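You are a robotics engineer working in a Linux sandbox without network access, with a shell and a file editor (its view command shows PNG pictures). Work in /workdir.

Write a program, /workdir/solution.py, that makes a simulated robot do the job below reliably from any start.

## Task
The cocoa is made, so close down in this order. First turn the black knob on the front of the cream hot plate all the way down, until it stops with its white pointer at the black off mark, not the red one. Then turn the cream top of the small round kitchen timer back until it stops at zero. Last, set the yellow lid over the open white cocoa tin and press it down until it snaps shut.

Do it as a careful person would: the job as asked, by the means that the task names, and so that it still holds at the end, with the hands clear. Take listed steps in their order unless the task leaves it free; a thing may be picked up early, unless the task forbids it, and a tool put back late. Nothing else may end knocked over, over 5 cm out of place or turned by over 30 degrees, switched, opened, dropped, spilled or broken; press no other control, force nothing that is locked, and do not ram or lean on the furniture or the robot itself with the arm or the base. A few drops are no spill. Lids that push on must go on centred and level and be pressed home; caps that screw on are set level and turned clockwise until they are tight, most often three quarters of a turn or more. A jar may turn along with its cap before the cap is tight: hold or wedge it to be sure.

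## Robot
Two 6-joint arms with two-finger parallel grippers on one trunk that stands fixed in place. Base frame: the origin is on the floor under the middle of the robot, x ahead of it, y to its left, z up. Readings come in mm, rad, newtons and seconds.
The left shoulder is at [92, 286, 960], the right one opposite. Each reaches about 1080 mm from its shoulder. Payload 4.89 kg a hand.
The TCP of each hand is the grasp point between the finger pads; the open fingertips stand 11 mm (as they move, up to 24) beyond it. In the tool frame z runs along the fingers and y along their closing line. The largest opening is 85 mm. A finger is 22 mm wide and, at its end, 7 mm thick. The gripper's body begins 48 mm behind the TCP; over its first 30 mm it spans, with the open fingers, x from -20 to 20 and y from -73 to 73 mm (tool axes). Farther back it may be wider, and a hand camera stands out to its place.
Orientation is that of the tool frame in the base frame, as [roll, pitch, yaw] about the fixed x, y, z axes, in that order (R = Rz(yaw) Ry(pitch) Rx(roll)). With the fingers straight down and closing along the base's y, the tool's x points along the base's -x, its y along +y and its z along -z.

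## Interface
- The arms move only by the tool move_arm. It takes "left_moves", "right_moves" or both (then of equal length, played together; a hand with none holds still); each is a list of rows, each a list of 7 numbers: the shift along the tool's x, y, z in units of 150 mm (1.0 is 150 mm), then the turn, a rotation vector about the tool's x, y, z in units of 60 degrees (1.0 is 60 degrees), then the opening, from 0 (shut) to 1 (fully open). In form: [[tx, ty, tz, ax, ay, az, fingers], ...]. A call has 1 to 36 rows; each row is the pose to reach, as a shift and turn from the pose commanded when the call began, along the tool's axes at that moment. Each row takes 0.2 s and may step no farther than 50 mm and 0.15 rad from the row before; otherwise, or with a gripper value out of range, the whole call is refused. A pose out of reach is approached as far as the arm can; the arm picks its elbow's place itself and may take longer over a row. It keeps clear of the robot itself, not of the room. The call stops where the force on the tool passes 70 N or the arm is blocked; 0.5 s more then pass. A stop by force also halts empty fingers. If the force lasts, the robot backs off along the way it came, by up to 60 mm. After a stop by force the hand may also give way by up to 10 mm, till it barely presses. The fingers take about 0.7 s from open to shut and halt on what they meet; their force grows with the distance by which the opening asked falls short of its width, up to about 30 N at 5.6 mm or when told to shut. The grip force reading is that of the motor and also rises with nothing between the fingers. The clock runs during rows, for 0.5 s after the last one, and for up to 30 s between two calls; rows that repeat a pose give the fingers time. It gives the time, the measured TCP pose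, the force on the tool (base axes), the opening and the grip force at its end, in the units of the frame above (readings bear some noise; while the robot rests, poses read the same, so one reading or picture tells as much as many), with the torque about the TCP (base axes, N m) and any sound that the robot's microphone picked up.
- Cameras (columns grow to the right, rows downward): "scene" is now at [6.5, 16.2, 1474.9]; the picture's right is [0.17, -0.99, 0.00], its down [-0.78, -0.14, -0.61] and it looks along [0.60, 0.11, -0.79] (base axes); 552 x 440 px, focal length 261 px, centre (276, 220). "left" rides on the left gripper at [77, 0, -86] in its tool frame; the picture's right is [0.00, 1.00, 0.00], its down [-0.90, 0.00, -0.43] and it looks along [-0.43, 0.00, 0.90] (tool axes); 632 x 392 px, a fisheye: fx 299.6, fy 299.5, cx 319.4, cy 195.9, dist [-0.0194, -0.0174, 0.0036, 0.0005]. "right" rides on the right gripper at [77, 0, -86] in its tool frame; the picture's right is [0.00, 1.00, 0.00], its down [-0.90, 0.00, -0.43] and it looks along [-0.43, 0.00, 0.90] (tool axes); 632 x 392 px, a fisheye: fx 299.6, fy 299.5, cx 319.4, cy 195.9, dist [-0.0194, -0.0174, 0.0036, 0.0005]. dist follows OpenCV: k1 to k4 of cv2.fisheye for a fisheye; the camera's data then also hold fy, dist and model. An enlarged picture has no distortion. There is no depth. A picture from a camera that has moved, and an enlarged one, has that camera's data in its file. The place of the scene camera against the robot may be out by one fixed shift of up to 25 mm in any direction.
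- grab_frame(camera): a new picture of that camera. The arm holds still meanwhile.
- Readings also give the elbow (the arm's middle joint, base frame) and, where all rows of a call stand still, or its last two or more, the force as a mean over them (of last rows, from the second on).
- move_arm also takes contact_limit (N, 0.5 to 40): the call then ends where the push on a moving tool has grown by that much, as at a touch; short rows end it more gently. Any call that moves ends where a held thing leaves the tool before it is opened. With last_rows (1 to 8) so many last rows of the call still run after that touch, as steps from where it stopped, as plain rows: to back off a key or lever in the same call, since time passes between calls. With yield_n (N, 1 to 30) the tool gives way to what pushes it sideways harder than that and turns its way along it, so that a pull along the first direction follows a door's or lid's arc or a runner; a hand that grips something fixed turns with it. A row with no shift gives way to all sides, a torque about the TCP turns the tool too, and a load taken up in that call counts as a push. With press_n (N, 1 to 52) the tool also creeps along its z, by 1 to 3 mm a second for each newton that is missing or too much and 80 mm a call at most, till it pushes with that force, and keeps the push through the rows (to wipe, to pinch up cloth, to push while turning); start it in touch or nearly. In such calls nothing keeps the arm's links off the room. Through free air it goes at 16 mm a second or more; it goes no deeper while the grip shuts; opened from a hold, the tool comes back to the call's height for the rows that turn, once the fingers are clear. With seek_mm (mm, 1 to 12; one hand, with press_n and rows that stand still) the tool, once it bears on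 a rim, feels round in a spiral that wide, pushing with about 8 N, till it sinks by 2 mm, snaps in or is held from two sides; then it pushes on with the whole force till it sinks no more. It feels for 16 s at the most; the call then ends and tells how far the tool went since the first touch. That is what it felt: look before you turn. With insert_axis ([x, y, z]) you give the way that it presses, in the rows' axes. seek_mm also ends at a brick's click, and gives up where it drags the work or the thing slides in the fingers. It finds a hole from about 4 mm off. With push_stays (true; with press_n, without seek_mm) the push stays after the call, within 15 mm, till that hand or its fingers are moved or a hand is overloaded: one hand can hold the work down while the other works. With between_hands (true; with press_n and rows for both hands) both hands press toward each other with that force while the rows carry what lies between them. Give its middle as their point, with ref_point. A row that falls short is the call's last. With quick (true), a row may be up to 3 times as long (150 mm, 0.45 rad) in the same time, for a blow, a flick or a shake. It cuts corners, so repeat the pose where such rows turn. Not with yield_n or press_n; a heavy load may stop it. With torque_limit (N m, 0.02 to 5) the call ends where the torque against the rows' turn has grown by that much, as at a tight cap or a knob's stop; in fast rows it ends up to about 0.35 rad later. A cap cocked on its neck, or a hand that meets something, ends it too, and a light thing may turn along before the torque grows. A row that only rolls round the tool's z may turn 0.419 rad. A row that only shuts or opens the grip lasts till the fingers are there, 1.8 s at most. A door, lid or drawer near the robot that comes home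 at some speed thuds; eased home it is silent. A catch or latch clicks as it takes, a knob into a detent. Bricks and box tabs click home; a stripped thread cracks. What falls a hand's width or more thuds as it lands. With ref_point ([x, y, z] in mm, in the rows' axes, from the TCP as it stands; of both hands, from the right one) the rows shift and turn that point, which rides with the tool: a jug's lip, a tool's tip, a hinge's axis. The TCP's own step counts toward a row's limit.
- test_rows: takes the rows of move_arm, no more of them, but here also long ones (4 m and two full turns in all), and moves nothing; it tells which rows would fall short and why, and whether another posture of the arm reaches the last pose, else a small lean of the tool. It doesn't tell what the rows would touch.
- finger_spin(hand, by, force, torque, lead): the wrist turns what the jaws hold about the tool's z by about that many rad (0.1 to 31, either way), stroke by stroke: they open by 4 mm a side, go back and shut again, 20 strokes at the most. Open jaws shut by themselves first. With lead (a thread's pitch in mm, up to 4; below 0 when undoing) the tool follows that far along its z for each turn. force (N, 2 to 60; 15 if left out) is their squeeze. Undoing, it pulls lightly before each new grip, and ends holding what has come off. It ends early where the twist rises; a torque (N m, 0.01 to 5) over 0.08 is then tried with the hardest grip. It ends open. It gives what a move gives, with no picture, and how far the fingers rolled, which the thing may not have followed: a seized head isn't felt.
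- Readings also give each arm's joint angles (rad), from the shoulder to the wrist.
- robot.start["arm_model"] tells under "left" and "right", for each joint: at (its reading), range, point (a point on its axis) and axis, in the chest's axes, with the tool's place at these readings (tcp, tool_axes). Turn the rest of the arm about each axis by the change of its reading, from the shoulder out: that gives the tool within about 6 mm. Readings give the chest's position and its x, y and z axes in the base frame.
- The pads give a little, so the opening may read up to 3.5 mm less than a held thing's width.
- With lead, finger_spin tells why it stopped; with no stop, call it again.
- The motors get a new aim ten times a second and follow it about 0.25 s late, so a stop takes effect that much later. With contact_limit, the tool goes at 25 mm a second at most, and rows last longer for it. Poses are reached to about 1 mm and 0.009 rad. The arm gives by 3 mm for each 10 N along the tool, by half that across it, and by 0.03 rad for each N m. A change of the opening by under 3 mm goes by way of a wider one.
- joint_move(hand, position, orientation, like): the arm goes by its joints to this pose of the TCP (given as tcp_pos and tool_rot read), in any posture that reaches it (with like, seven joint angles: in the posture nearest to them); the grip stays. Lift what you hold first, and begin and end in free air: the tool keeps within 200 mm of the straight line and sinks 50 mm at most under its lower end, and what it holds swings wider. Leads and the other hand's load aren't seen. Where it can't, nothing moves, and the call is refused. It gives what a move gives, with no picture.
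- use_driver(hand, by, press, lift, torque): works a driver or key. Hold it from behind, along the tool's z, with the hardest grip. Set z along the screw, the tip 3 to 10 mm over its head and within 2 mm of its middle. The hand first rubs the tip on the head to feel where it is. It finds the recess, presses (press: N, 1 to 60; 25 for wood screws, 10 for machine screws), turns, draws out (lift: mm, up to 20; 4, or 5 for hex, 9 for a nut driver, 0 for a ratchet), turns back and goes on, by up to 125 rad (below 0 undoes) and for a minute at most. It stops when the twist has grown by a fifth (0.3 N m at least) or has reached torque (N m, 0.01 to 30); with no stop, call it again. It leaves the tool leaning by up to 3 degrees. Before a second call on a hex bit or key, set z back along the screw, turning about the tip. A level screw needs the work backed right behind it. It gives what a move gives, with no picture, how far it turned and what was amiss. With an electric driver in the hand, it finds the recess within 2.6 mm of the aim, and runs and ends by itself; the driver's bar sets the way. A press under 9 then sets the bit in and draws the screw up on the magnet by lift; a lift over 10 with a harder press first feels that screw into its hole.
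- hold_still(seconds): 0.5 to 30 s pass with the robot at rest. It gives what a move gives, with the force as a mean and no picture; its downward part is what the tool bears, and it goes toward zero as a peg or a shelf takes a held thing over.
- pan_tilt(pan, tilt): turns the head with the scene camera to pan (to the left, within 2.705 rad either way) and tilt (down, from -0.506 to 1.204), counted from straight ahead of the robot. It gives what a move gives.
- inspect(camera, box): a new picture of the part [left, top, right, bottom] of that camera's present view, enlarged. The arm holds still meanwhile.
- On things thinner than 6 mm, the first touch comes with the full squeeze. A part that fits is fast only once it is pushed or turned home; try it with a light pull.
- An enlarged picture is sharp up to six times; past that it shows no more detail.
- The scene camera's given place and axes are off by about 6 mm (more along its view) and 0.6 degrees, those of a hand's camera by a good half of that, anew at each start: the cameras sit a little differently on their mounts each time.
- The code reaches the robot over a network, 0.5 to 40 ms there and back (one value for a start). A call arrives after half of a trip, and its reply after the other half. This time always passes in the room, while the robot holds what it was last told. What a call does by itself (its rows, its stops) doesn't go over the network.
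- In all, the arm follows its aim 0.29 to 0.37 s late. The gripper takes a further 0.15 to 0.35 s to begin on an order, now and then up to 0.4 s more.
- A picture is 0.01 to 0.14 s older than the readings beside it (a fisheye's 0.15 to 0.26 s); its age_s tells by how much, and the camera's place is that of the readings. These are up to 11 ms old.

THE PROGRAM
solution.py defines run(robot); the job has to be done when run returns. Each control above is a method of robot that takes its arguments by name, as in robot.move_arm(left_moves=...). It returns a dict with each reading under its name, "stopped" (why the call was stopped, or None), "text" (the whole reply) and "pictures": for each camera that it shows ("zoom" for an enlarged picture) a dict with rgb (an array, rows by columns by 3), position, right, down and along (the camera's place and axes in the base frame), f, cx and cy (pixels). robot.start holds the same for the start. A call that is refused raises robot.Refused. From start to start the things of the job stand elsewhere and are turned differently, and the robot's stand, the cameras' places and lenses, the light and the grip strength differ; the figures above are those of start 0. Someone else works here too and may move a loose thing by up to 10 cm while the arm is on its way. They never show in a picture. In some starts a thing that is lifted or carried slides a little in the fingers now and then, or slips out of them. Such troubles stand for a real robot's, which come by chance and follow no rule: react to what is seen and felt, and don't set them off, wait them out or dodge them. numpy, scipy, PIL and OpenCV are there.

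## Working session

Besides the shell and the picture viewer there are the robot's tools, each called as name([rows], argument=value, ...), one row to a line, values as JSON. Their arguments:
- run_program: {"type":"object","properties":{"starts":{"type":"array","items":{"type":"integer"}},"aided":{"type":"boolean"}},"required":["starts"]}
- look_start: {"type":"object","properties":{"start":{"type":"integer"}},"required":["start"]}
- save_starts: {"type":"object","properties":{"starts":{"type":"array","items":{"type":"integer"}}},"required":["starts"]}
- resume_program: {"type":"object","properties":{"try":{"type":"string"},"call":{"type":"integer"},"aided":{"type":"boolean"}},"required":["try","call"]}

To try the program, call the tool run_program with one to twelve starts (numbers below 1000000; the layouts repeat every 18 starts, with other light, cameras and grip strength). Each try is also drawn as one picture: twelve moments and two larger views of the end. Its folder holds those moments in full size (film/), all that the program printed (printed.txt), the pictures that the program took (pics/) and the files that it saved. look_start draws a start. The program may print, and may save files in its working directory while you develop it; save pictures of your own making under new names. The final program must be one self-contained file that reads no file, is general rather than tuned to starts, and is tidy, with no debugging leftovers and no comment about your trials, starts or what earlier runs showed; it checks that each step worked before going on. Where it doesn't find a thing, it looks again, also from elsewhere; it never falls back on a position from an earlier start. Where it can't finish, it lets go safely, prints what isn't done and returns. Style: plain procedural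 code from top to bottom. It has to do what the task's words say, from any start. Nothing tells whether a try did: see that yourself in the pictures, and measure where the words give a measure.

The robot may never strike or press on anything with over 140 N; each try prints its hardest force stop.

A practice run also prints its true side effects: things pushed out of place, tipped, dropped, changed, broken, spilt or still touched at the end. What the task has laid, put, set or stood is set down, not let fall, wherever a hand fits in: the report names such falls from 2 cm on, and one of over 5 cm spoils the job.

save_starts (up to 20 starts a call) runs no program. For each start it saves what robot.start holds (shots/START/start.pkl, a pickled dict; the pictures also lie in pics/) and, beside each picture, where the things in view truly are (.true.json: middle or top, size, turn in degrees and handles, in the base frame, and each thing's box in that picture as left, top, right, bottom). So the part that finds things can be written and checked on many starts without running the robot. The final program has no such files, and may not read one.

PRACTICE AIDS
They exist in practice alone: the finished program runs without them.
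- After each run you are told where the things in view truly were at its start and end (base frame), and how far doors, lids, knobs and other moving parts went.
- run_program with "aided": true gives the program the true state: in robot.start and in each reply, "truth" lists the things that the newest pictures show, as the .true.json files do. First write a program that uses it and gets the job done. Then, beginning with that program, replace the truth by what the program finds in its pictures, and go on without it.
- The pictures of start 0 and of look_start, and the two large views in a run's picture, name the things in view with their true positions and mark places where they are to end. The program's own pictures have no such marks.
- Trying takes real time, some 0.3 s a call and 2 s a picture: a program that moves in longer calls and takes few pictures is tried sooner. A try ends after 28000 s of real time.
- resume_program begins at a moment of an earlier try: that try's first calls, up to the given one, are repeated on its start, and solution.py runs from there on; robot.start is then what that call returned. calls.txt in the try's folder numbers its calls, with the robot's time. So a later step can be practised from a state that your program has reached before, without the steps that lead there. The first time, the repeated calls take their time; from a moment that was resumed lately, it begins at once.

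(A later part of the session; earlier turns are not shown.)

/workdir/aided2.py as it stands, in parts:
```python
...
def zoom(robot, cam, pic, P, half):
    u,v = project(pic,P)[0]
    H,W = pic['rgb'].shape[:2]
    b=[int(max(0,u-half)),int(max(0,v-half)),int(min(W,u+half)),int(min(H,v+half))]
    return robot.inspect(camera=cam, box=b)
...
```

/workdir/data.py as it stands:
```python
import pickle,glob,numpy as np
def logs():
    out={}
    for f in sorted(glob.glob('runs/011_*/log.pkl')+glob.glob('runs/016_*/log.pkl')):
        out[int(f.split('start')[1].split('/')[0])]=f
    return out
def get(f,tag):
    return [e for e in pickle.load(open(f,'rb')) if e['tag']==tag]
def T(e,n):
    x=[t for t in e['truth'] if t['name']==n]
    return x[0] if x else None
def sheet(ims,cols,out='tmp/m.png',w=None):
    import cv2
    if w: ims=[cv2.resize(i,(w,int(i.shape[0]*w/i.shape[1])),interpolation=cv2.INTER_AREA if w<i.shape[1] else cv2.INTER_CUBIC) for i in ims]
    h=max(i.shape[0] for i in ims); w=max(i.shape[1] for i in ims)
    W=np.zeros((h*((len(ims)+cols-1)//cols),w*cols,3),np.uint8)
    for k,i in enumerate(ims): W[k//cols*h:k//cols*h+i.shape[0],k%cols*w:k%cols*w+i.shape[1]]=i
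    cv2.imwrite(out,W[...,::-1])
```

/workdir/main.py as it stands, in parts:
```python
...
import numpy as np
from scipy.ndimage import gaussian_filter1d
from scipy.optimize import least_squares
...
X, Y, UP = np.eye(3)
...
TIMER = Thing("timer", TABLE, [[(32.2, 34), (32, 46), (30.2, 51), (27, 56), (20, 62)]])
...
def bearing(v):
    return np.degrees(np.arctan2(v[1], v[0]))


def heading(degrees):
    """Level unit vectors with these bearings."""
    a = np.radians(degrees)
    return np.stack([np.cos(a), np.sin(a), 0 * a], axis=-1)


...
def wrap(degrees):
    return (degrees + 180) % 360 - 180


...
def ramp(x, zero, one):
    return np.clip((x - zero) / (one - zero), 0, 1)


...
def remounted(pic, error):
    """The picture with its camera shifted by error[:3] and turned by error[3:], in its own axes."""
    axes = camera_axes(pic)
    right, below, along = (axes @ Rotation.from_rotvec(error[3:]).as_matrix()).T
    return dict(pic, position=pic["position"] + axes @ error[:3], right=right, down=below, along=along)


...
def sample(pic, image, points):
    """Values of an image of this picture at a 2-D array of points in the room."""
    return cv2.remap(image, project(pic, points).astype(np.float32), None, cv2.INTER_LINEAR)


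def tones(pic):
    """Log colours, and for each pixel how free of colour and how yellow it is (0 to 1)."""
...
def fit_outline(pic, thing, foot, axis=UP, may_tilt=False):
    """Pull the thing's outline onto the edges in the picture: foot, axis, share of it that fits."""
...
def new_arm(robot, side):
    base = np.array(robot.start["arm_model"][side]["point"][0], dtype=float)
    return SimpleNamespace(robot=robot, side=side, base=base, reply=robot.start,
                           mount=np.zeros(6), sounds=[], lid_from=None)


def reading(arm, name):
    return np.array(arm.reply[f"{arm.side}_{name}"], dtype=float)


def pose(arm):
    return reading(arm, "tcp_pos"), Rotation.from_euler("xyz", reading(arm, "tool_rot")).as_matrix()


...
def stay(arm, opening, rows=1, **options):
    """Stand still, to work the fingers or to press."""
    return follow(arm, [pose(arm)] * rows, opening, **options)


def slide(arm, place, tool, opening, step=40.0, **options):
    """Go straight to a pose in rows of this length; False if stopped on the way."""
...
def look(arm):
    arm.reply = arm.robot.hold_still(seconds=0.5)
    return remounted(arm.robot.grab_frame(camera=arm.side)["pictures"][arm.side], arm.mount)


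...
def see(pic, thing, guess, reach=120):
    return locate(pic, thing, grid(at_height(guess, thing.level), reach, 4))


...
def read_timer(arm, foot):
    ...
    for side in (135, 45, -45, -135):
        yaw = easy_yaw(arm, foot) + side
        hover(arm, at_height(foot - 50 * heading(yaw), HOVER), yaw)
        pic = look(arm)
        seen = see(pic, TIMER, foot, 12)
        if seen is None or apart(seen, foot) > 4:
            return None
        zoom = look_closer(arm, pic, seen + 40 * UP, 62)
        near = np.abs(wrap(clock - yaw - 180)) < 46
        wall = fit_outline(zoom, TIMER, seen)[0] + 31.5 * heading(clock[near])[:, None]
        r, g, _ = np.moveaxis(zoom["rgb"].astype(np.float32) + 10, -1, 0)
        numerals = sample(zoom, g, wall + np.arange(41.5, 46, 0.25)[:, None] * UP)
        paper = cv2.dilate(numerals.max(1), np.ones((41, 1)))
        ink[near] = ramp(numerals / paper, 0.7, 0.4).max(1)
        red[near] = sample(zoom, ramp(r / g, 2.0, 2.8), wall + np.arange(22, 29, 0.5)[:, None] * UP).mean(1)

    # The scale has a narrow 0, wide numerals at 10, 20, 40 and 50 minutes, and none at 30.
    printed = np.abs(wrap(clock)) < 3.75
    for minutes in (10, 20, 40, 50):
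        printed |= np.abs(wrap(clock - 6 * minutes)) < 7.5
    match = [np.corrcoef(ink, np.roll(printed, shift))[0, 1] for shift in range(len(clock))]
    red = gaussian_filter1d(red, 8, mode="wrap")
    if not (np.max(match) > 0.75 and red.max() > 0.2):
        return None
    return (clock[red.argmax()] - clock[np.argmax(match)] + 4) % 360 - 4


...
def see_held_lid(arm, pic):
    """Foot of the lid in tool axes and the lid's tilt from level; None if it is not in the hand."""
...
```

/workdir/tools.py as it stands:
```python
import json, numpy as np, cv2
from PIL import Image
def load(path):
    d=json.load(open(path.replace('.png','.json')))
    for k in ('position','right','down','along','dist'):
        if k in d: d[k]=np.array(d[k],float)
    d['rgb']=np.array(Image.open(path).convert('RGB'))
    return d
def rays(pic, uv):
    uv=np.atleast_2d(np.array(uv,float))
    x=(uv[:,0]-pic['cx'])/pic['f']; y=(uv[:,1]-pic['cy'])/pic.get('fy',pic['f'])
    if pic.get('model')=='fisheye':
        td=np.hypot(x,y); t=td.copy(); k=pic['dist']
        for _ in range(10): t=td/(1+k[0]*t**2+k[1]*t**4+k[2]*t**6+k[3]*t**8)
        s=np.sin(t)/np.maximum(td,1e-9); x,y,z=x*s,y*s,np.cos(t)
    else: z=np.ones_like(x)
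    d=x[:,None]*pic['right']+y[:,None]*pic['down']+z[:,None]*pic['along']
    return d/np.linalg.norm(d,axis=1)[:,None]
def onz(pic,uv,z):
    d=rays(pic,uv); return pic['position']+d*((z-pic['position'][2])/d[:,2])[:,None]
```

```bash
cd /workdir && sed -n '/see(pic,tin/,$p' runs/020_start45/trace.txt | sed -e 's/stop=stopped in row/ST/; s/(left hand): the force on the tool.*heard/ heard/' | cut -c1-190 | sed -n '43,200p' | grep -v "find(\|see(pic,tin"
```

```text
  353 set_lid(L,[626.7 236.4 866. ]) -> False
  365   follow l n=25 open=0.00 {'contact_limit': 6} -> tcp [603.1 -75.7 751.8] miss [ 0.5  0.5 12.7] F [-0.4 -0.3  1. ] M [-3.  4.  1.] w 83.8 g 37.0 ST 23  heard=None
  369 put_lid_back(L) -> None
  378 see(pic,lid,[602.1 -76.5 740. ]) -> [602.8 -76.6 740. ]
  382 see(pic,lid,[602.8 -76.6 740. ],12) -> [603.6 -76.5 740. ]
  387 see(pic,lid,[603.6 -76.5 740. ],12) -> [604.  -76.2 740. ]
  393   follow l n=14 open=1.00 {'contact_limit': 4} -> tcp [606.2 -76.8 755.9] miss [ 2.2 -0.6  0.9] F [ 0.2 -0.8  1.2] M [ 1. -1.  2.] w 85.2 g 0.0 stop=None heard=None
  397   follow l n=8 open=0.00 {} -> tcp [603.9 -76.4 939.8] miss [-0.1 -0.2 -1.2] F [-0.8 -0.2 -0.2] M [-1. -3.  2.] w 0.0 g 31.9 ST 8 (left hand): the held thing left the tool; the command
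  398 pick_lid(L,[602.8 -76.6 740. ],[626.9 236.6 866. ]) -> True
  404 see_held_lid(L,pic) -> None
  404 set_lid(L,[626.9 236.6 866. ]) -> False
  408 put_lid_back(L) -> None
  414 see(pic,lid,[602.8 -76.6 740. ]) -> [599.3 -74.8 740. ]
  418 see(pic,lid,[599.3 -74.8 740. ],12) -> [600.3 -74.7 740. ]
  421 see(pic,lid,[600.3 -74.7 740. ],12) -> [600.4 -74.4 740. ]
  426   follow l n=14 open=1.00 {'contact_limit': 4} -> tcp [600.2 -74.8 754.7] miss [-0.2 -0.4 -0.3] F [0.9 0.1 0.5] M [-2. -2.  1.] w 85.0 g 0.1 stop=None heard=None
  430 pick_lid(L,[599.3 -74.8 740. ],[626.7 236.4 866. ]) -> True
  436 see_held_lid(L,pic) -> ([ 2.   0.3 12.8],1.5)
  442 see_held_lid(L,pic) -> ([ 1.9  0.3 12.5],2.0)
  444   follow l n=32 open=0.00 {'contact_limit': 4} -> tcp [628.4 242.6 886.2] miss [ 0.2 12.  17.7] F [-0.3 -0.1  1.3] M [8. 0. 2.] w 85.0 g 38.6 ST 6  heard=None
  445 see_held_lid(L,pic) -> ([ 1.6  0.3 12.7],1.9)
  445 lid_depth(L) -> 0
  445 set_lid(L,[626.7 236.4 866. ]) -> False
  458   follow l n=26 open=0.00 {'contact_limit': 6} -> tcp [599.3 -75.8 755.1] miss [-0.9 -1.  15.1] F [ 0.  -1.3  0. ] M [ 1. -4. -2.] w 84.0 g 38.6 ST 20  heard=None
  462 put_lid_back(L) -> None
  470 see(pic,lid,[599.3 -74.8 740. ]) -> [598. -76. 740.]
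  477 see(pic,lid,[598. -76. 740.],12) -> [599.  -75.8 740. ]
  482 see(pic,lid,[599.  -75.8 740. ],12) -> [599.1 -75.6 740. ]
  487   follow l n=14 open=1.00 {'contact_limit': 4} -> tcp [599.1 -75.8 756.2] miss [-0.  -0.2  1.2] F [ 0.3 -0.1  0.8] M [ 0. -2.  0.] w 85.1 g 0.1 stop=None heard=None
  491 pick_lid(L,[598. -76. 740.],[626.5 236.5 866. ]) -> True
  497 see_held_lid(L,pic) -> ([ 1.7  0.4 14.1],2.1)
  503 see_held_lid(L,pic) -> ([ 1.9  0.3 14.2],1.9)
  505   follow l n=32 open=0.00 {'contact_limit': 4} -> tcp [628.9 244.1 887.6] miss [ 0.3 13.2 17.4] F [-0.1  0.   0.1] M [ 3. -1.  2.] w 83.7 g 38.1 ST 6  heard=None
  506 see_held_lid(L,pic) -> ([ 1.7  0.5 14.3],1.9)
  506 lid_depth(L) -> 0
  506 set_lid(L,[626.5 236.5 866. ]) -> False
  518   follow l n=27 open=0.00 {'contact_limit': 6} -> tcp [599.1 -76.6 752. ] miss [-0.1 -0.8 10.6] F [ 0.2 -0.6  0.9] M [-1.  4. -3.] w 83.7 g 36.6 ST 24  heard=None
  522 put_lid_back(L) -> None
  530 see(pic,lid,[598. -76. 740.]) -> [598.3 -76.1 740. ]
  534 see(pic,lid,[598.3 -76.1 740. ],12) -> [598.8 -75.7 740. ]
  538 see(pic,lid,[598.8 -75.7 740. ],12) -> [599.2 -75.7 740. ]
  545   follow l n=14 open=1.00 {'contact_limit': 4} -> tcp [598.1 -75.3 754. ] miss [-1.1  0.4 -1. ] F [-0.4  0.2  1.2] M [-5.  2.  2.] w 85.0 g 0.0 stop=None heard=None
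  549 pick_lid(L,[598.3 -76.1 740. ],[626.7 236.5 866. ]) -> True
  551   follow l n=2 open=0.00 {} -> tcp [ 601.8  -79.5 1010.8] miss [ 0.5 -0.7  0.8] F [-0.3  0.7  0. ] M [-4.  3.  2.] w 14.7 g 1.9 ST 2 (left hand): the held thing left the tool; the comm
  557 see_held_lid(L,pic) -> None
  557 set_lid(L,[626.7 236.5 866. ]) -> False
  560 put_lid_back(L) -> None
  566 see(pic,lid,[598.3 -76.1 740. ]) -> [603.  -79.5 740. ]
  570 see(pic,lid,[603.  -79.5 740. ],12) -> [603.7 -79.3 740. ]
  575 see(pic,lid,[603.7 -79.3 740. ],12) -> [603.8 -79.2 740. ]
  581   follow l n=14 open=1.00 {'contact_limit': 4} -> tcp [604.5 -79.6 755.5] miss [ 0.7 -0.4  0.5] F [1.2 0.3 1.4] M [0. 3. 2.] w 85.3 g 0.1 stop=None heard=None
  585 pick_lid(L,[603.  -79.5 740. ],[626.8 236.6 866. ]) -> True
  591 see_held_lid(L,pic) -> ([2.  0.3 8.8],1.8)
  595 see_held_lid(L,pic) -> ([2.4 0.2 8.5],1.8)
  597   follow l n=32 open=0.00 {'contact_limit': 4} -> tcp [629.3 242.2 882.4] miss [ 0.1 11.4 17.9] F [ 0.4 -1.   0.8] M [ 5. -1. -3.] w 84.1 g 37.5 ST 6  heard=None
  598 see_held_lid(L,pic) -> ([2.8 0.3 8.5],2.0)
  598 lid_depth(L) -> 0
  598 set_lid(L,[626.8 236.6 866. ]) -> False
  611   follow l n=27 open=0.00 {'contact_limit': 6} -> tcp [607.  -81.5 751.9] miss [ 2.4 -1.8 11.3] F [ 0.8 -0.6  1.1] M [-2.  5.  0.] w 84.1 g 37.4 ST 24  heard=None
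  614 put_lid_back(L) -> None
  623 see(pic,lid,[603.  -79.5 740. ]) -> [605.7 -81.6 740. ]
  627 see(pic,lid,[605.7 -81.6 740. ],12) -> [606.4 -81.6 740. ]
  630 see(pic,lid,[606.4 -81.6 740. ],12) -> [606.6 -81.3 740. ]
  638   follow l n=14 open=1.00 {'contact_limit': 4} -> tcp [607.2 -82.2 754.4] miss [ 0.6 -0.9 -0.6] F [-1.2  0.7  0.3] M [ 6. -3.  0.] w 85.1 g 0.1 stop=None heard=None
  642   follow l n=8 open=0.00 {} -> tcp [606.4 -79.8 942.1] miss [-0.2  1.5  1.1] F [-0.1  0.3 -0.2] M [-2.  0.  2.] w 0.0 g 23.1 ST 8 (left hand): the held thing left the tool; the command
  643 pick_lid(L,[605.7 -81.6 740. ],[626.7 236.4 866. ]) -> True
  649 see_held_lid(L,pic) -> None
  649 set_lid(L,[626.7 236.4 866. ]) -> False
  653 put_lid_back(L) -> None
  656 put_lid_back(R) -> None
  660 put_lid_back(L) -> None
```

```bash
cd /workdir && cat > t9.py <<'E'
import main,sys,glob
from main import *
from tools import load
from data import sheet
import re
np.set_printoptions(precision=2,suppress=True,linewidth=220)
ims=[]
for run in sys.argv[1:]:
    tr=open(f'runs/{run}/trace.txt').read()
    zs=sorted(glob.glob(f'runs/{run}/pics/*zoom*.png'))[2:6]
    ims+=[load(z)['rgb'] for z in zs]
sheet(ims,4,w=470)
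E
ls runs/020_start38/pics | grep -i zoom | head -4; python t9.py 020_start38 020_start40
```

```text
046_zoom.json
046_zoom.png
085_zoom.json
085_zoom.png
```

```bash
cd /workdir && cat > lidlog.sh <<'E'
for d in "$@"; do echo "== $d"; sed -n '/see(pic,lid/,$p' runs/$d/trace.txt | grep "follow\|held_lid\|lid_on_tin\|fingertips" | sed -e 's/stop=stopped in row/ST/; s/(left hand): the force on the tool.*heard/ heard/; s/(left hand): the held thing left the tool.*heard/ DROP heard/; s/heard=None//; s/stop=None//; s/follow l //; s/tcp \[[^]]*\] //; s/see_held_lid(L,pic)/held/; s/contact_limit/cl/; s/  */ /g' | cut -c1-150; done
E
sh lidlog.sh 020_start37 020_start39 020_start41 020_start42 020_start43 020_start44 020_start46 020_start47 020_start48 | sed -e 's/ F \[[^]]*\] M \[[^]]*\]//'
```

```text
== 020_start37
 242 n=14 open=1.00 {'cl': 4} -> miss [ 0.4 -0.1 10.1] w 85.2 g 0.1 ST 10 
 246 n=14 open=1.00 {'cl': 4} -> miss [-0.3 -0.4 8.8] w 85.2 g 0.0 ST 10 
 252 n=14 open=1.00 {'cl': 4} -> miss [ 0.8 -0.4 8.3] w 85.2 g 0.1 ST 11 
 257 n=14 open=1.00 {'cl': 4} -> miss [ 0. -0.4 8.6] w 85.2 g 0.0 ST 11 
 262 n=14 open=1.00 {'cl': 4} -> miss [ 0.2 -0.5 9.3] w 85.2 g 0.1 ST 10 
 272 held -> ([ 1.7 -0.2 28.2],0.6)
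 277 held -> ([ 1.5 0.2 28. ],0.9)
 284 n=32 open=0.00 {'cl': 4} -> miss [ 0.5 -0.4 0.4] w 81.6 g 37.9 
 285 held -> ([ 1.2 0.3 28.2],1.0)
 288 n=8 open=0.00 {'press_n': 15} -> miss [ 0. 0.2 -5.6] w 81.6 g 37.1 heard=snap
 294 see_lid_on_tin(L,[431.9 416.1 866. ]) -> [430.4 416.1 851.7]
== 020_start39
 250 n=14 open=1.00 {'cl': 4} -> miss [-0.4 0.2 8.8] w 85.6 g 0.5 ST 11 
 257 n=14 open=1.00 {'cl': 4} -> miss [-0.3 -0.5 8.9] w 85.6 g 0.3 ST 10 
 260 n=14 open=1.00 {'cl': 4} -> miss [-0.4 -0. 8.8] w 85.6 g 0.0 ST 10 
 264 n=14 open=1.00 {'cl': 4} -> miss [-0.2 -0. 8.8] w 85.4 g 0.5 ST 11 
 268 n=14 open=1.00 {'cl': 4} -> miss [ 0.3 -0. 8.7] w 85.8 g 0.2 ST 12 
 277 held -> ([-0.2 -0. 27.4],1.3)
 284 held -> ([-0.1 -0.3 27.7],2.1)
 291 n=32 open=0.00 {'cl': 4} -> miss [-0.8 0.4 0.1] w 82.0 g 21.9 
 292 held -> ([-0.2 -0.2 27.4],1.6)
 294 n=8 open=0.00 {'press_n': 15} -> miss [ 0.8 -0.8 -5.2] w 82.0 g 22.4 heard=snap
 300 see_lid_on_tin(L,[408.7 -63.4 866. ]) -> [407.8 -62.6 853.4]
== 020_start41
 246 n=13 open=1.00 {'cl': 4} -> miss [-1.1 -0.4 0.4] w 85.2 g 0.1 
 254 held -> ([ 1.3 0.6 16.1],0.5)
 261 held -> ([ 1.2 0.9 15.9],0.6)
 268 n=32 open=0.00 {'cl': 4} -> miss [0.3 1.6 0.4] w 84.3 g 32.5 
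 269 held -> ([ 1. 0.4 15.9],0.6)
 272 n=8 open=0.00 {'press_n': 15} -> miss [ 0.6 -0.8 -6.5] w 84.3 g 32.2 heard=snap
 279 see_lid_on_tin(L,[511.7 127.5 866. ]) -> [510.3 128.9 852. ]
== 020_start42
 247 n=14 open=1.00 {'cl': 4} -> miss [-0.1 0.6 9.5] w 85.2 g 0.1 ST 10 
 253 n=14 open=1.00 {'cl': 4} -> miss [0.8 0.5 0.5] w 85.2 g 0.0 
 262 held -> ([ 1.3 1.1 15.4],0.8)
 269 held -> ([ 1.1 1.1 15.2],1.7)
 276 n=32 open=0.00 {'cl': 4} -> miss [ 1.1 -0.1 0.1] w 85.0 g 28.9 
 277 held -> ([ 1.3 1. 15.3],1.7)
 280 n=8 open=0.00 {'press_n': 15} -> miss [-0.2 0.5 -5.6] w 84.2 g 28.7 heard=snap
 287 see_lid_on_tin(L,[476.2 442.9 866. ]) -> [474.7 442.7 853.2]
== 020_start43
 245 n=14 open=1.00 {'cl': 4} -> miss [ 0.6 -1.1 10. ] w 85.3 g 0.1 ST 9 
 252 n=14 open=1.00 {'cl': 4} -> miss [0.6 0. 0.1] w 85.3 g 0.2 
 256 n=8 open=0.00 {} -> miss [ -0.5 1.4 -32.3] w 0.0 g 34.5 ST 8 DROP 
 262 held -> None
 284 n=14 open=1.00 {'cl': 4} -> miss [ 0.2 0.5 10.2] w 84.8 g 0.2 ST 11 
 289 n=14 open=1.00 {'cl': 4} -> miss [ 0.4 0.9 -0.6] w 84.8 g 0.0 
 298 held -> ([ 1. -0.8 10.8],0.3)
 303 held -> ([ 0.7 -0.7 11.2],1.1)
 310 n=32 open=0.00 {'cl': 4} -> miss [0.5 0.4 0.7] w 84.1 g 41.9 
 311 held -> ([ 0.8 -0.6 11.2],0.7)
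 313 n=8 open=0.00 {'press_n': 15} -> miss [ 0.5 0.7 -6. ] w 84.1 g 42.3 heard=snap
 321 see_lid_on_tin(L,[354.8 209.3 866. ]) -> [353.9 209.4 852.4]
== 020_start44
 242 n=14 open=1.00 {'cl': 4} -> miss [-1.3 -0.2 8.9] w 85.1 g 0.3 ST 10 
 246 n=14 open=1.00 {'cl': 4} -> miss [-0.3 -0. -0.1] w 85.1 g 0.1 
 256 held -> ([ 0.5 -0.7 15.1],1.1)
 260 held -> ([ 0.8 -0.2 15.3],1.3)
 267 n=32 open=0.00 {'cl': 4} -> miss [ 0.3 1.1 -0. ] w 84.0 g 42.4 
 268 held -> ([ 1. -0.6 15.1],1.7)
 270 n=8 open=0.00 {'press_n': 15} -> miss [-0.1 0.1 -4.9] w 84.0 g 42.5 heard=snap
 277 see_lid_on_tin(L,[628.2 426.8 866. ]) -> [627.4 426.2 853.1]
== 020_start46
 252 n=14 open=1.00 {'cl': 4} -> miss [ 0.4 0.2 -0.3] w 84.9 g 0.1 
 261 held -> ([ 0.9 -0.4 14.6],0.8)
 266 held -> ([ 0.7 0. 14.4],0.5)
 273 n=32 open=0.00 {'cl': 4} -> miss [ 0.3 0.4 -0. ] w 84.1 g 42.7 
 274 held -> ([ 0.6 -0.2 14.6],0.9)
 276 n=8 open=0.00 {'press_n': 15} -> miss [ 0.5 0.2 -4.2] w 84.1 g 42.6 heard=snap
 284 see_lid_on_tin(L,[452.5 227.8 866. ]) -> [451.2 227.7 852.8]
== 020_start47
 244 n=14 open=1.00 {'cl': 4} -> miss [-0. -0.5 9.9] w 85.1 g 0.0 ST 11 
 248 n=14 open=1.00 {'cl': 4} -> miss [-0.4 -0.4 9.8] w 85.1 g 0.2 ST 10 
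 254 n=14 open=1.00 {'cl': 4} -> miss [-0. 0.1 10. ] w 85.1 g 0.0 ST 10 
 260 n=14 open=1.00 {'cl': 4} -> miss [ 0.2 -0.3 0.2] w 85.1 g 0.0 
 269 held -> ([ 0.7 0.6 11.2],0.7)
 273 held -> ([ 0.5 1. 11.1],1.3)
 280 n=32 open=0.00 {'cl': 4} -> miss [-0.7 -0.4 0.1] w 84.0 g 27.6 
 281 held -> ([ 0.3 0.8 11.3],1.1)
 283 n=8 open=0.00 {'press_n': 15} -> miss [ 0.4 0.4 -5.3] w 84.0 g 28.4 heard=snap
 290 see_lid_on_tin(L,[418.4 170.2 866. ]) -> [418.2 171.8 851.8]
== 020_start48
 237 n=14 open=1.00 {'cl': 4} -> miss [0.7 0.1 9. ] w 85.3 g 0.2 ST 10 
 243 n=14 open=1.00 {'cl': 4} -> miss [0.1 0.1 8.7] w 85.3 g 0.1 ST 10 
 249 n=14 open=1.00 {'cl': 4} -> miss [ 0.5 -0. 8.9] w 85.5 g 0.1 ST 11 
 253 n=14 open=1.00 {'cl': 4} -> miss [0.5 0.3 8.9] w 85.5 g 0.2 ST 11 
 257 n=14 open=1.00 {'cl': 4} -> miss [-1.1 0.2 8.7] w 85.5 g 0.0 ST 10 
 266 held -> ([ 1. -1. 28.7],2.9)
 272 held -> ([ 0.8 -0.8 27.8],0.7)
 279 n=32 open=0.00 {'cl': 4} -> miss [1. 0.6 1.4] w 81.8 g 42.2 
 280 held -> ([ 1.2 -0.9 27.4],0.6)
 282 n=8 open=0.00 {'press_n': 15} -> miss [ 0.2 0.1 -6.6] w 81.8 g 41.9 heard=snap
 289 see_lid_on_tin(L,[516.5 271.4 866. ]) -> [514.7 270.7 852.8]
```

View /workdir/tmp/m.png

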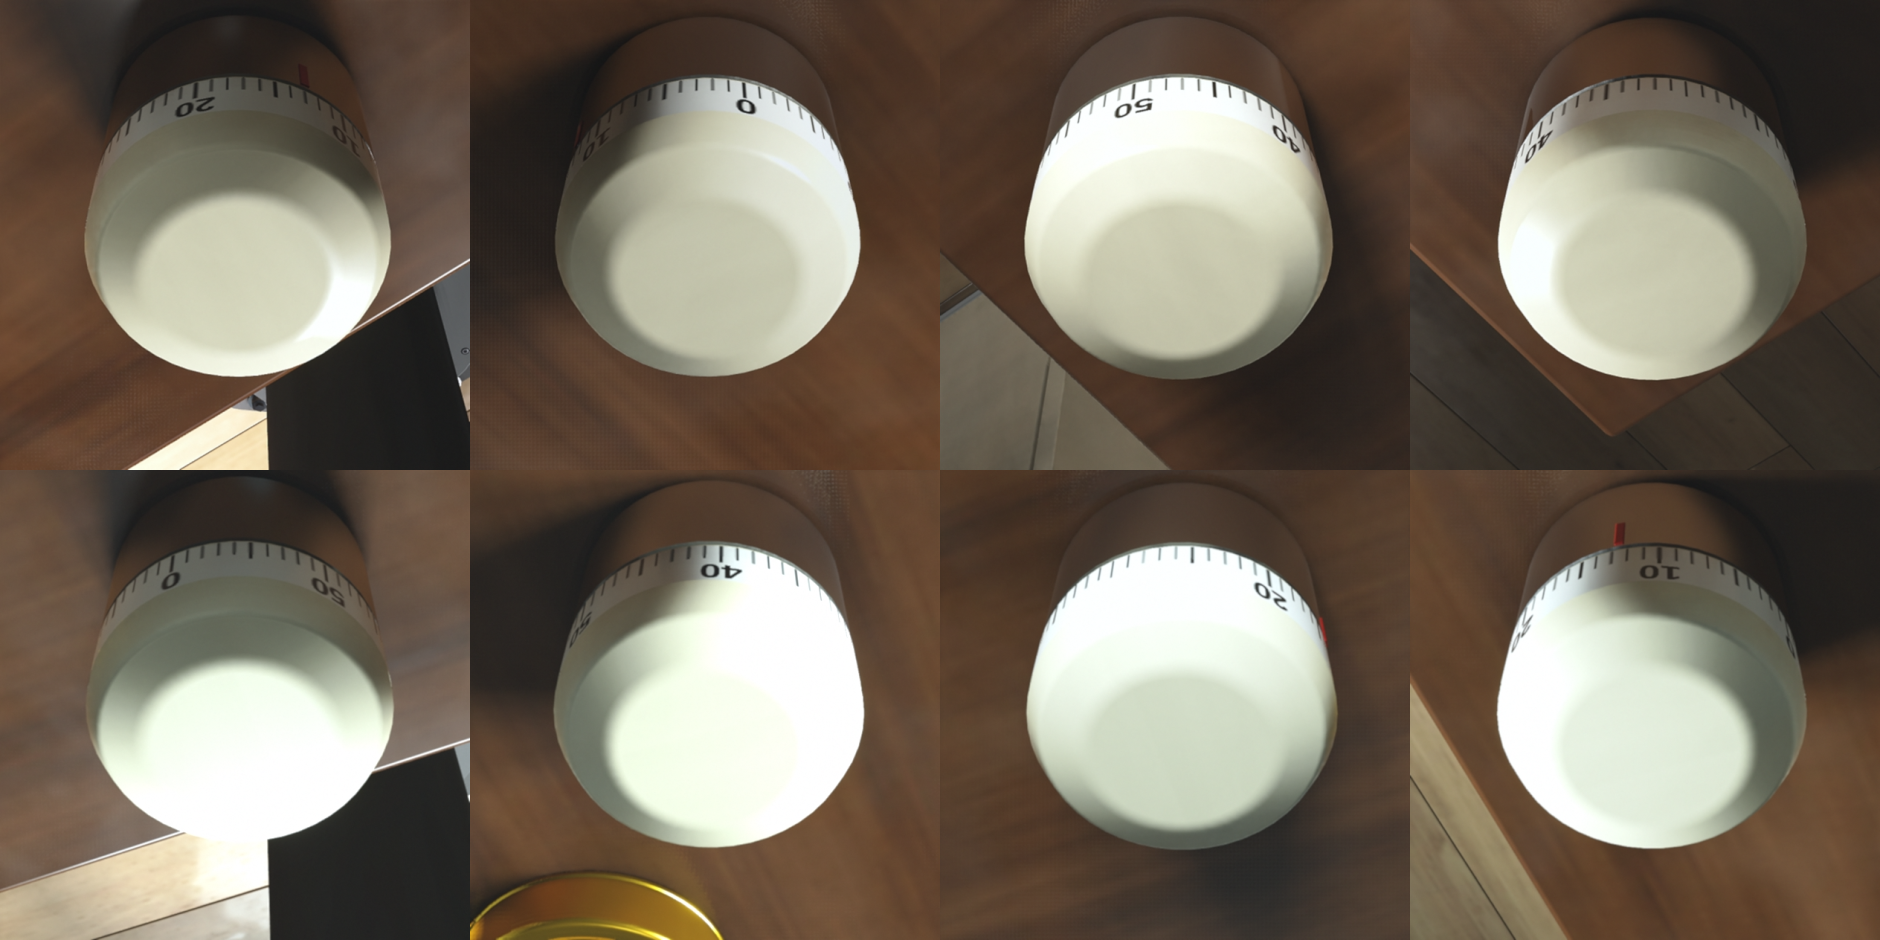

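```bash
cd /workdir && cat > t9.py <<'E'
import main,sys,glob,re,pickle,json
from main import *
from tools import load
from data import sheet
np.set_printoptions(precision=2,suppress=True,linewidth=220)
# collect orbits: 4 consecutive timer zooms
out={}
for run in sorted(glob.glob('runs/0[12][09]_start*')):
    if not glob.glob(run+'/trace.txt'): continue
    tr=open(run+'/trace.txt').read()
    reads=re.findall(r'read_timer\(R,\[(.*?)\]\) -> (\S+)',tr)
    zs=sorted(glob.glob(run+'/pics/*zoom*.png'))
    zs=[load(z) for z in zs]
    zs=[z for z in zs if abs(z['position'][2]-971)<8]
    for k,(f,res) in enumerate(reads[:2]):
        foot=np.array(f.split(),float); views=[]
        for z in zs[4*k:4*k+4]:
            # centre of the zoom's view
            a=z['along']; 
            c=foot
            for _ in range(2): c=fit_outline(z,TIMER,c)[0]
            views.append((z,c))
        out[(run[-2:],k)]=(views,res)
pickle.dump(out,open('tmp/orbits.pkl','wb')); print({k:v[1] for k,v in out.items()})
E
python t9.py; cat > t10.py <<'E'
from main import *
import pickle
from data import sheet
O=pickle.load(open('tmp/orbits.pkl','rb')); ims=[]
for key,(views,res) in O.items():
    if key[1]: continue
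    clock=np.arange(0,360,.2); strip=np.zeros((130,len(clock),3),np.uint8)
    for z,c in views:
        b=bearing(z['position']-c); near=np.abs(wrap(clock-b))<46
        wall=c+31.5*heading(clock[near])[:,None]
        strip[:,near]=sample(z,z['rgb'],wall+np.linspace(50,17,130)[:,None]*UP).transpose(1,0,2)
    cv2.putText(strip,key[0],(0,125),0,.8,(0,255,0),2); ims.append(strip)
sheet(ims,1)
E
python t10.py
```

```text
{('37', 0): '76.2', ('37', 1): '0.5', ('38', 0): 'None', ('38', 1): 'None', ('39', 0): '76.8', ('39', 1): '0.5', ('40', 0): 'None', ('40', 1): 'None', ('41', 0): '77.0', ('41', 1): '0.5', ('42', 0): '77.0', ('42', 1): '0.5', ('43', 0): '77.0', ('43', 1): '0.5', ('44', 0): '76.2', ('44', 1): '0.0', ('45', 0): '76.5', ('45', 1): '0.2', ('46', 0): '76.2', ('46', 1): '0.2', ('47', 0): '77.0', ('47', 1): '0.5', ('48', 0): '77.5', ('48', 1): '0.5'}
```

View /workdir/tmp/m.png

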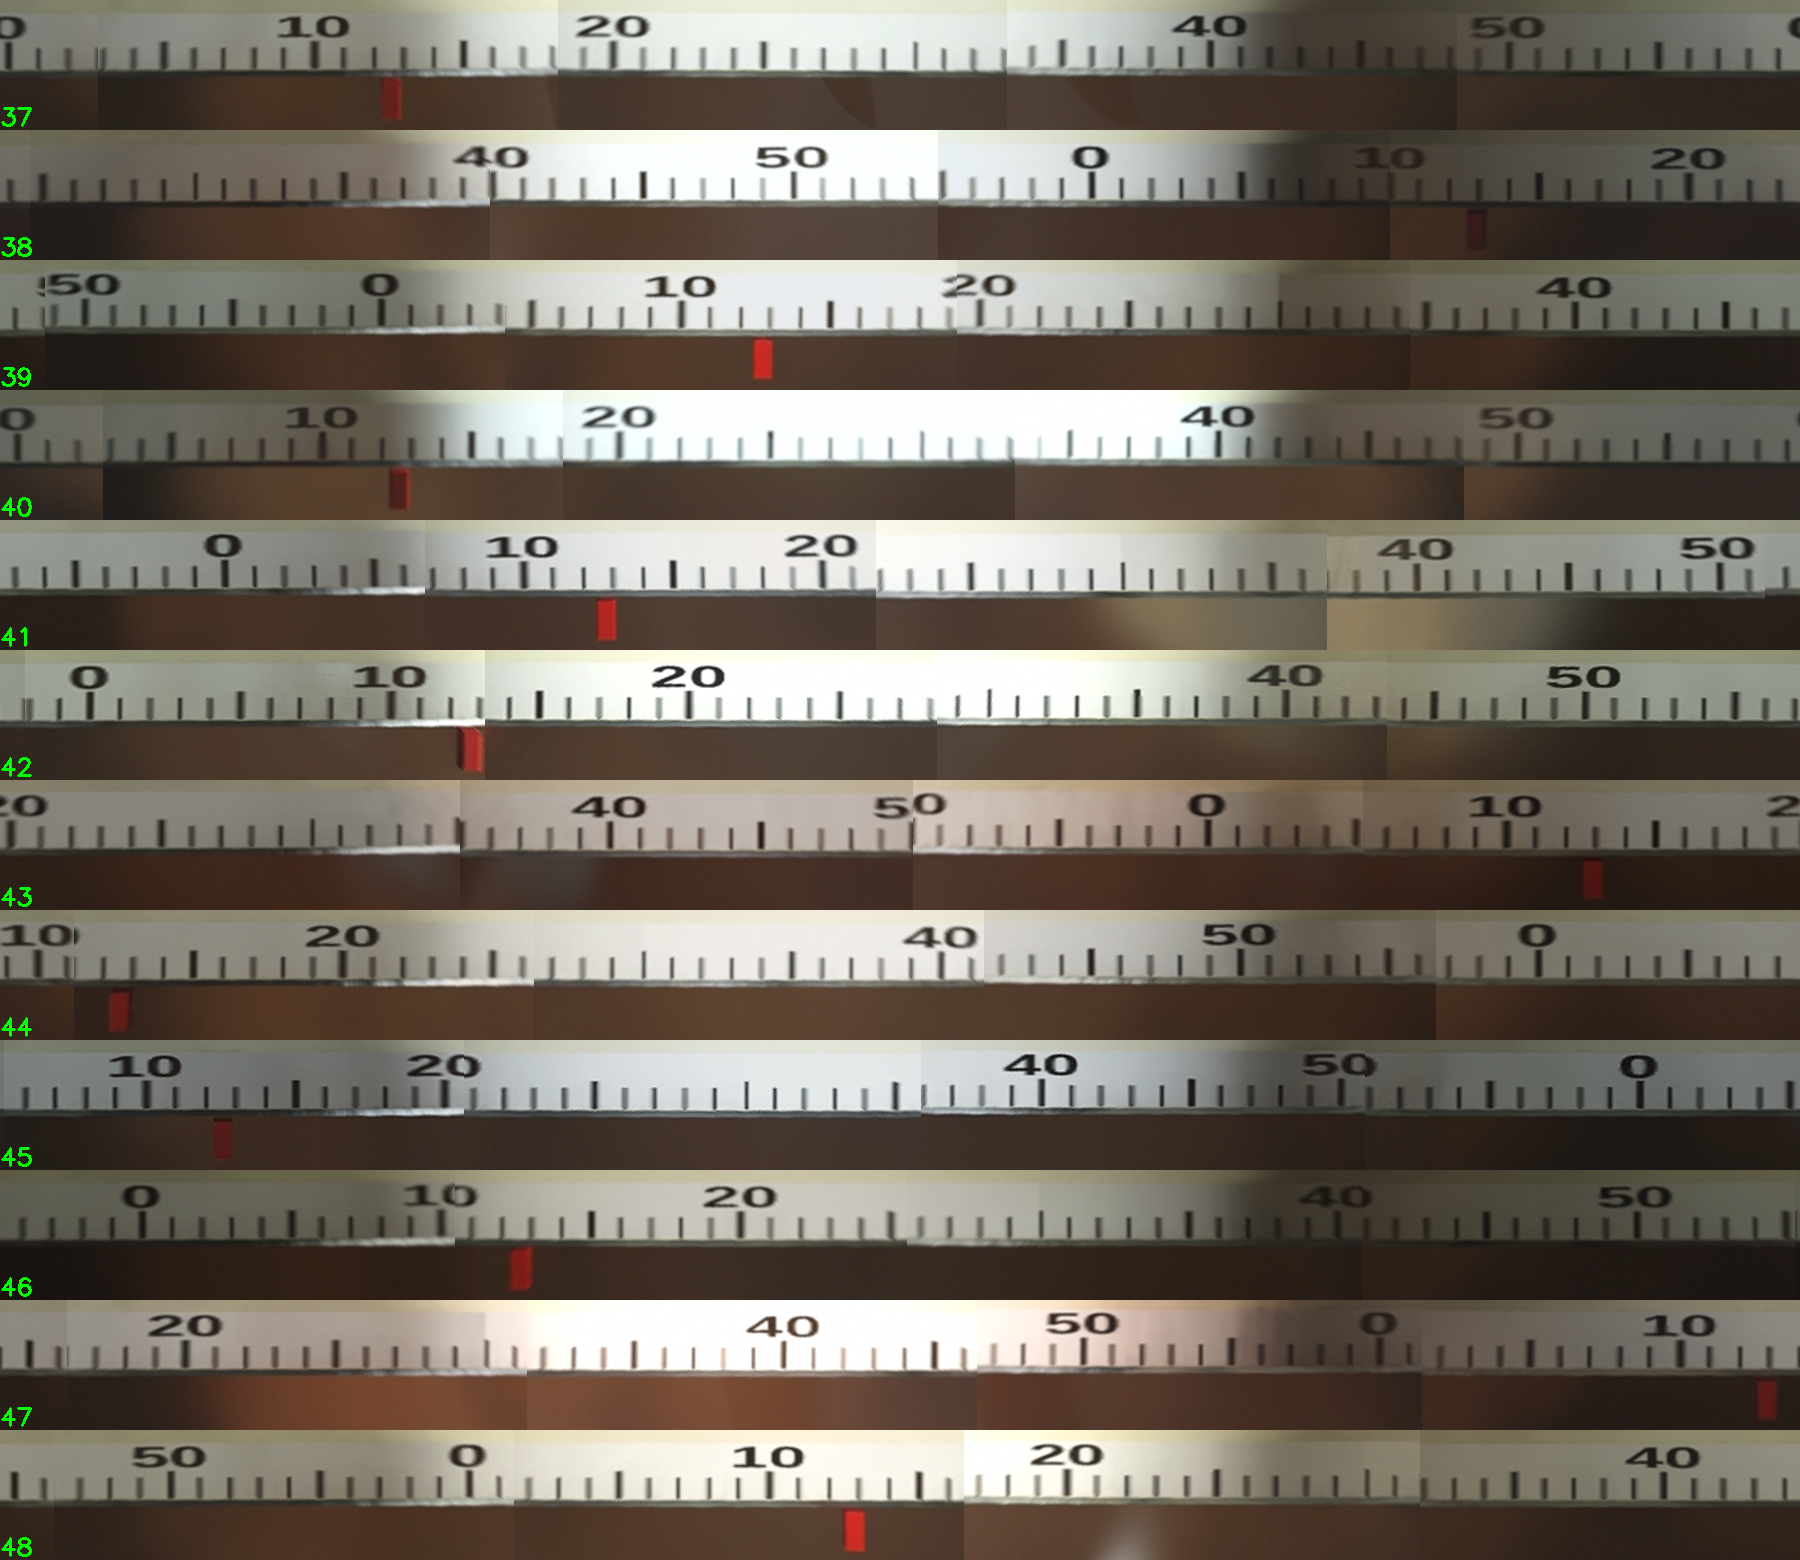

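```bash
cd /workdir && cat > t11.py <<'E'
from main import *
import pickle
from scipy.ndimage import grey_closing, median_filter
O=pickle.load(open('tmp/orbits.pkl','rb'))
for key,(views,res) in O.items():
    clock=np.arange(0,360,.25); ink,red=np.zeros((2,len(clock)))
    for z,c in views:
        b=bearing(z['position']-c)
        span=b+np.arange(-56,56,.25)
        wall=c+31.5*heading(span)[:,None]
        r,g,_=np.moveaxis(tones(z).colour,-1,0)
        numerals=sample(z,g,wall+np.arange(41.5,46,.25)[:,None]*UP)
        dark=grey_closing(numerals.max(1),21)-numerals.min(1)
        hue=sample(z,r-g,wall+np.arange(23,29,.5)[:,None]*UP).mean(1)
        near=np.abs(wrap(clock-b))<46
        ink[near]=np.interp(clock[near],span,ramp(dark,0.12,0.3),period=360)
        red[near]=np.interp(clock[near],span,hue-median_filter(hue,61),period=360)
    printed = np.abs(wrap(clock)) < 3.75
    for minutes in (10, 20, 40, 50): printed |= np.abs(wrap(clock - 6 * minutes)) < 7.5
    match = np.array([np.corrcoef(ink, np.roll(printed, shift))[0, 1] for shift in range(len(clock))])
    red = gaussian_filter1d(red, 6, mode="wrap")
    a,b=clock[match.argmax()],clock[red.argmax()]
    print(key,res,'%.2f'%((b-a+4)%360-4),'match %.2f %.2f red %.2f %.2f'%(match.max(),match[np.abs(wrap(clock-a))>20].max(),red.max(),red[np.abs(wrap(clock-b))>8].max()))
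E
python t11.py
```

```text
('37', 0) 76.2 76.50 match 0.94 0.81 red 0.55 0.02
('37', 1) 0.5 0.25 match 0.95 0.81 red 0.61 0.03
('38', 0) None 77.00 match 0.95 0.81 red 0.16 0.01
('38', 1) None 74.75 match 0.95 0.81 red 0.16 0.01
('39', 0) 76.8 76.75 match 0.94 0.80 red 0.89 0.01
('39', 1) 0.5 0.25 match 0.97 0.83 red 0.89 0.01
('40', 0) None 76.75 match 0.93 0.80 red 0.40 0.00
('40', 1) None 74.00 match 0.94 0.80 red 0.40 0.01
('41', 0) 77.0 77.25 match 0.94 0.81 red 0.89 0.01
('41', 1) 0.5 0.50 match 0.96 0.82 red 0.89 0.01
('42', 0) 77.0 76.75 match 0.94 0.80 red 0.65 0.01
('42', 1) 0.5 0.25 match 0.95 0.81 red 0.77 0.01
('43', 0) 77.0 77.00 match 0.96 0.82 red 0.61 0.01
('43', 1) 0.5 0.25 match 0.97 0.84 red 0.59 0.01
('44', 0) 76.2 76.25 match 0.95 0.82 red 0.60 0.01
('44', 1) 0.0 -0.50 match 0.96 0.83 red 0.57 0.01
('45', 0) 76.5 76.50 match 0.95 0.82 red 0.51 0.01
('45', 1) 0.2 0.00 match 0.98 0.84 red 0.52 0.01
('46', 0) 76.2 76.50 match 0.95 0.81 red 0.81 0.01
('46', 1) 0.2 0.25 match 0.96 0.83 red 0.84 0.01
('47', 0) 77.0 77.00 match 0.95 0.82 red 0.60 0.01
('47', 1) 0.5 0.50 match 0.97 0.83 red 0.60 0.01
('48', 0) 77.5 77.25 match 0.94 0.80 red 0.90 0.01
('48', 1) 0.5 0.50 match 0.98 0.84 red 0.91 0.01
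```

```bash
cd /workdir && python - <<'E'
s=open('main.py').read()
def rep(a,b):
    global s
    assert s.count(a)==1,(s.count(a),a)
    s=s.replace(a,b)
rep('from scipy.ndimage import gaussian_filter1d','from scipy.ndimage import gaussian_filter1d, grey_closing, median_filter')
rep('''        near = np.abs(wrap(clock - yaw - 180)) < 46
        wall = fit_outline(zoom, TIMER, seen)[0] + 31.5 * heading(clock[near])[:, None]
        r, g, _ = np.moveaxis(zoom["rgb"].astype(np.float32) + 10, -1, 0)
        numerals = sample(zoom, g, wall + np.arange(41.5, 46, 0.25)[:, None] * UP)
        paper = cv2.dilate(numerals.max(1), np.ones((41, 1)))
        ink[near] = ramp(numerals / paper, 0.7, 0.4).max(1)
        red[near] = sample(zoom, ramp(r / g, 2.0, 2.8), wall + np.arange(22, 29, 0.5)[:, None] * UP).mean(1)
''','''        wall = fit_outline(zoom, TIMER, seen)[0] + 31.5 * heading(clock)[:, None]
        r, g, _ = np.moveaxis(tones(zoom).colour, -1, 0)
        numerals = sample(zoom, g, wall + np.arange(41.5, 46, 0.25)[:, None] * UP)
        redness = sample(zoom, r - g, wall + np.arange(23, 29, 0.5)[:, None] * UP).mean(1)
        near = np.abs(wrap(clock - yaw - 180)) < 46
        ink[near] = ramp(grey_closing(numerals.max(1), 21, mode="wrap") - numerals.min(1), 0.12, 0.3)[near]
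        red[near] = (redness - median_filter(redness, 61, mode="wrap"))[near]
''')
rep('''    red = gaussian_filter1d(red, 8, mode="wrap")
    if not (np.max(match) > 0.75 and red.max() > 0.2):''','''    red = gaussian_filter1d(red, 6, mode="wrap")
    if not (np.max(match) > 0.85 and red.max() > 0.05):''')
open('main.py','w').write(s)
E
awk '$0 ~ /./' runs/020_start45/calls.txt | sed -n 1,3p | cut -c1-200; grep -n " 39[0-9]\.\| 38[5-9]\." runs/020_start45/calls.txt | cut -c1-160; echo; grep -n " 25[0-7]\." runs/020_start43/calls.txt | cut -c1-160; sed -n 1,60p aided2.py | cut -c1-200 | grep -n "truth" 
```

```text
1 2.1 s move_arm
2 4.2 s move_arm
3 5.3 s pan_tilt
276:276 385.0 s move_arm
277:277 385.9 s move_arm
278:278 386.9 s hold_still
279:279 387.0 s grab_frame
280:280 387.9 s move_arm
281:281 388.9 s move_arm
282:282 389.8 s move_arm
283:283 393.3 s move_arm
284:284 394.8 s move_arm
285:285 397.4 s move_arm
286:286 398.4 s move_arm
287:287 399.5 s move_arm

172:172 252.0 s move_arm
173:173 253.9 s move_arm
174:174 256.1 s move_arm
175:175 257.2 s move_arm
44:    return [t for t in r['truth'] if t['name']==name]
51:    for t in r['truth']: TRUE[t['name']]=t
53:    LOG.append(dict(tag=tag,pic=pic,truth=r['truth'],read={k:v for k,v in S.last.items() if k.startswith(('left','right'))}))
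```

```bash
cd /workdir && cat > exp1.py <<'E'

np.set_printoptions(precision=1, suppress=True, linewidth=200)
def show(arm, tag):
    t = [t for t in arm.reply["truth"] if t["name"] == "lid"]
    p, tool = pose(arm)
    if not t: print(tag, "no lid"); return
    t = t[0]
    print(tag, "%.1f" % arm.reply["time_s"], "z %.1f" % p[2], "rel", (np.array(t["centre"]) - p) @ tool, "tilt", t.get("tilt"), "turn", t.get("turn"), "w", reading(arm, "width"), "g", reading(arm, "grip_force"), "F", reading(arm,"contact_force"), (arm.reply["stopped"] or "")[:60], arm.reply.get("heard") or "")
def run(robot):
    arm = new_arm(robot, "left") if "arm_model" in robot.start else SimpleNamespace(robot=robot, side="left", base=np.array([60,420,0.]), reply=robot.start, mount=np.zeros(6), sounds=[], lid_from=None)
    look(arm); stay(arm, 1.0); show(arm, "open")
    stay(arm, 0.0); show(arm, "shut")
    for k in range(3):
        stay(arm, 0.0); show(arm, "wait")
    for dz in (3, 5, 10, 20, 25, 25, 25, 25, 25):
        p, tool = pose(arm)
        slide(arm, p + dz * UP, tool, 0.0, step=26); show(arm, "up")
    for k in range(6):
        stay(arm, 0.0, rows=5); show(arm, "wait")
E
cat main.py exp1.py > solution.py
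```

```text
(no output)
```

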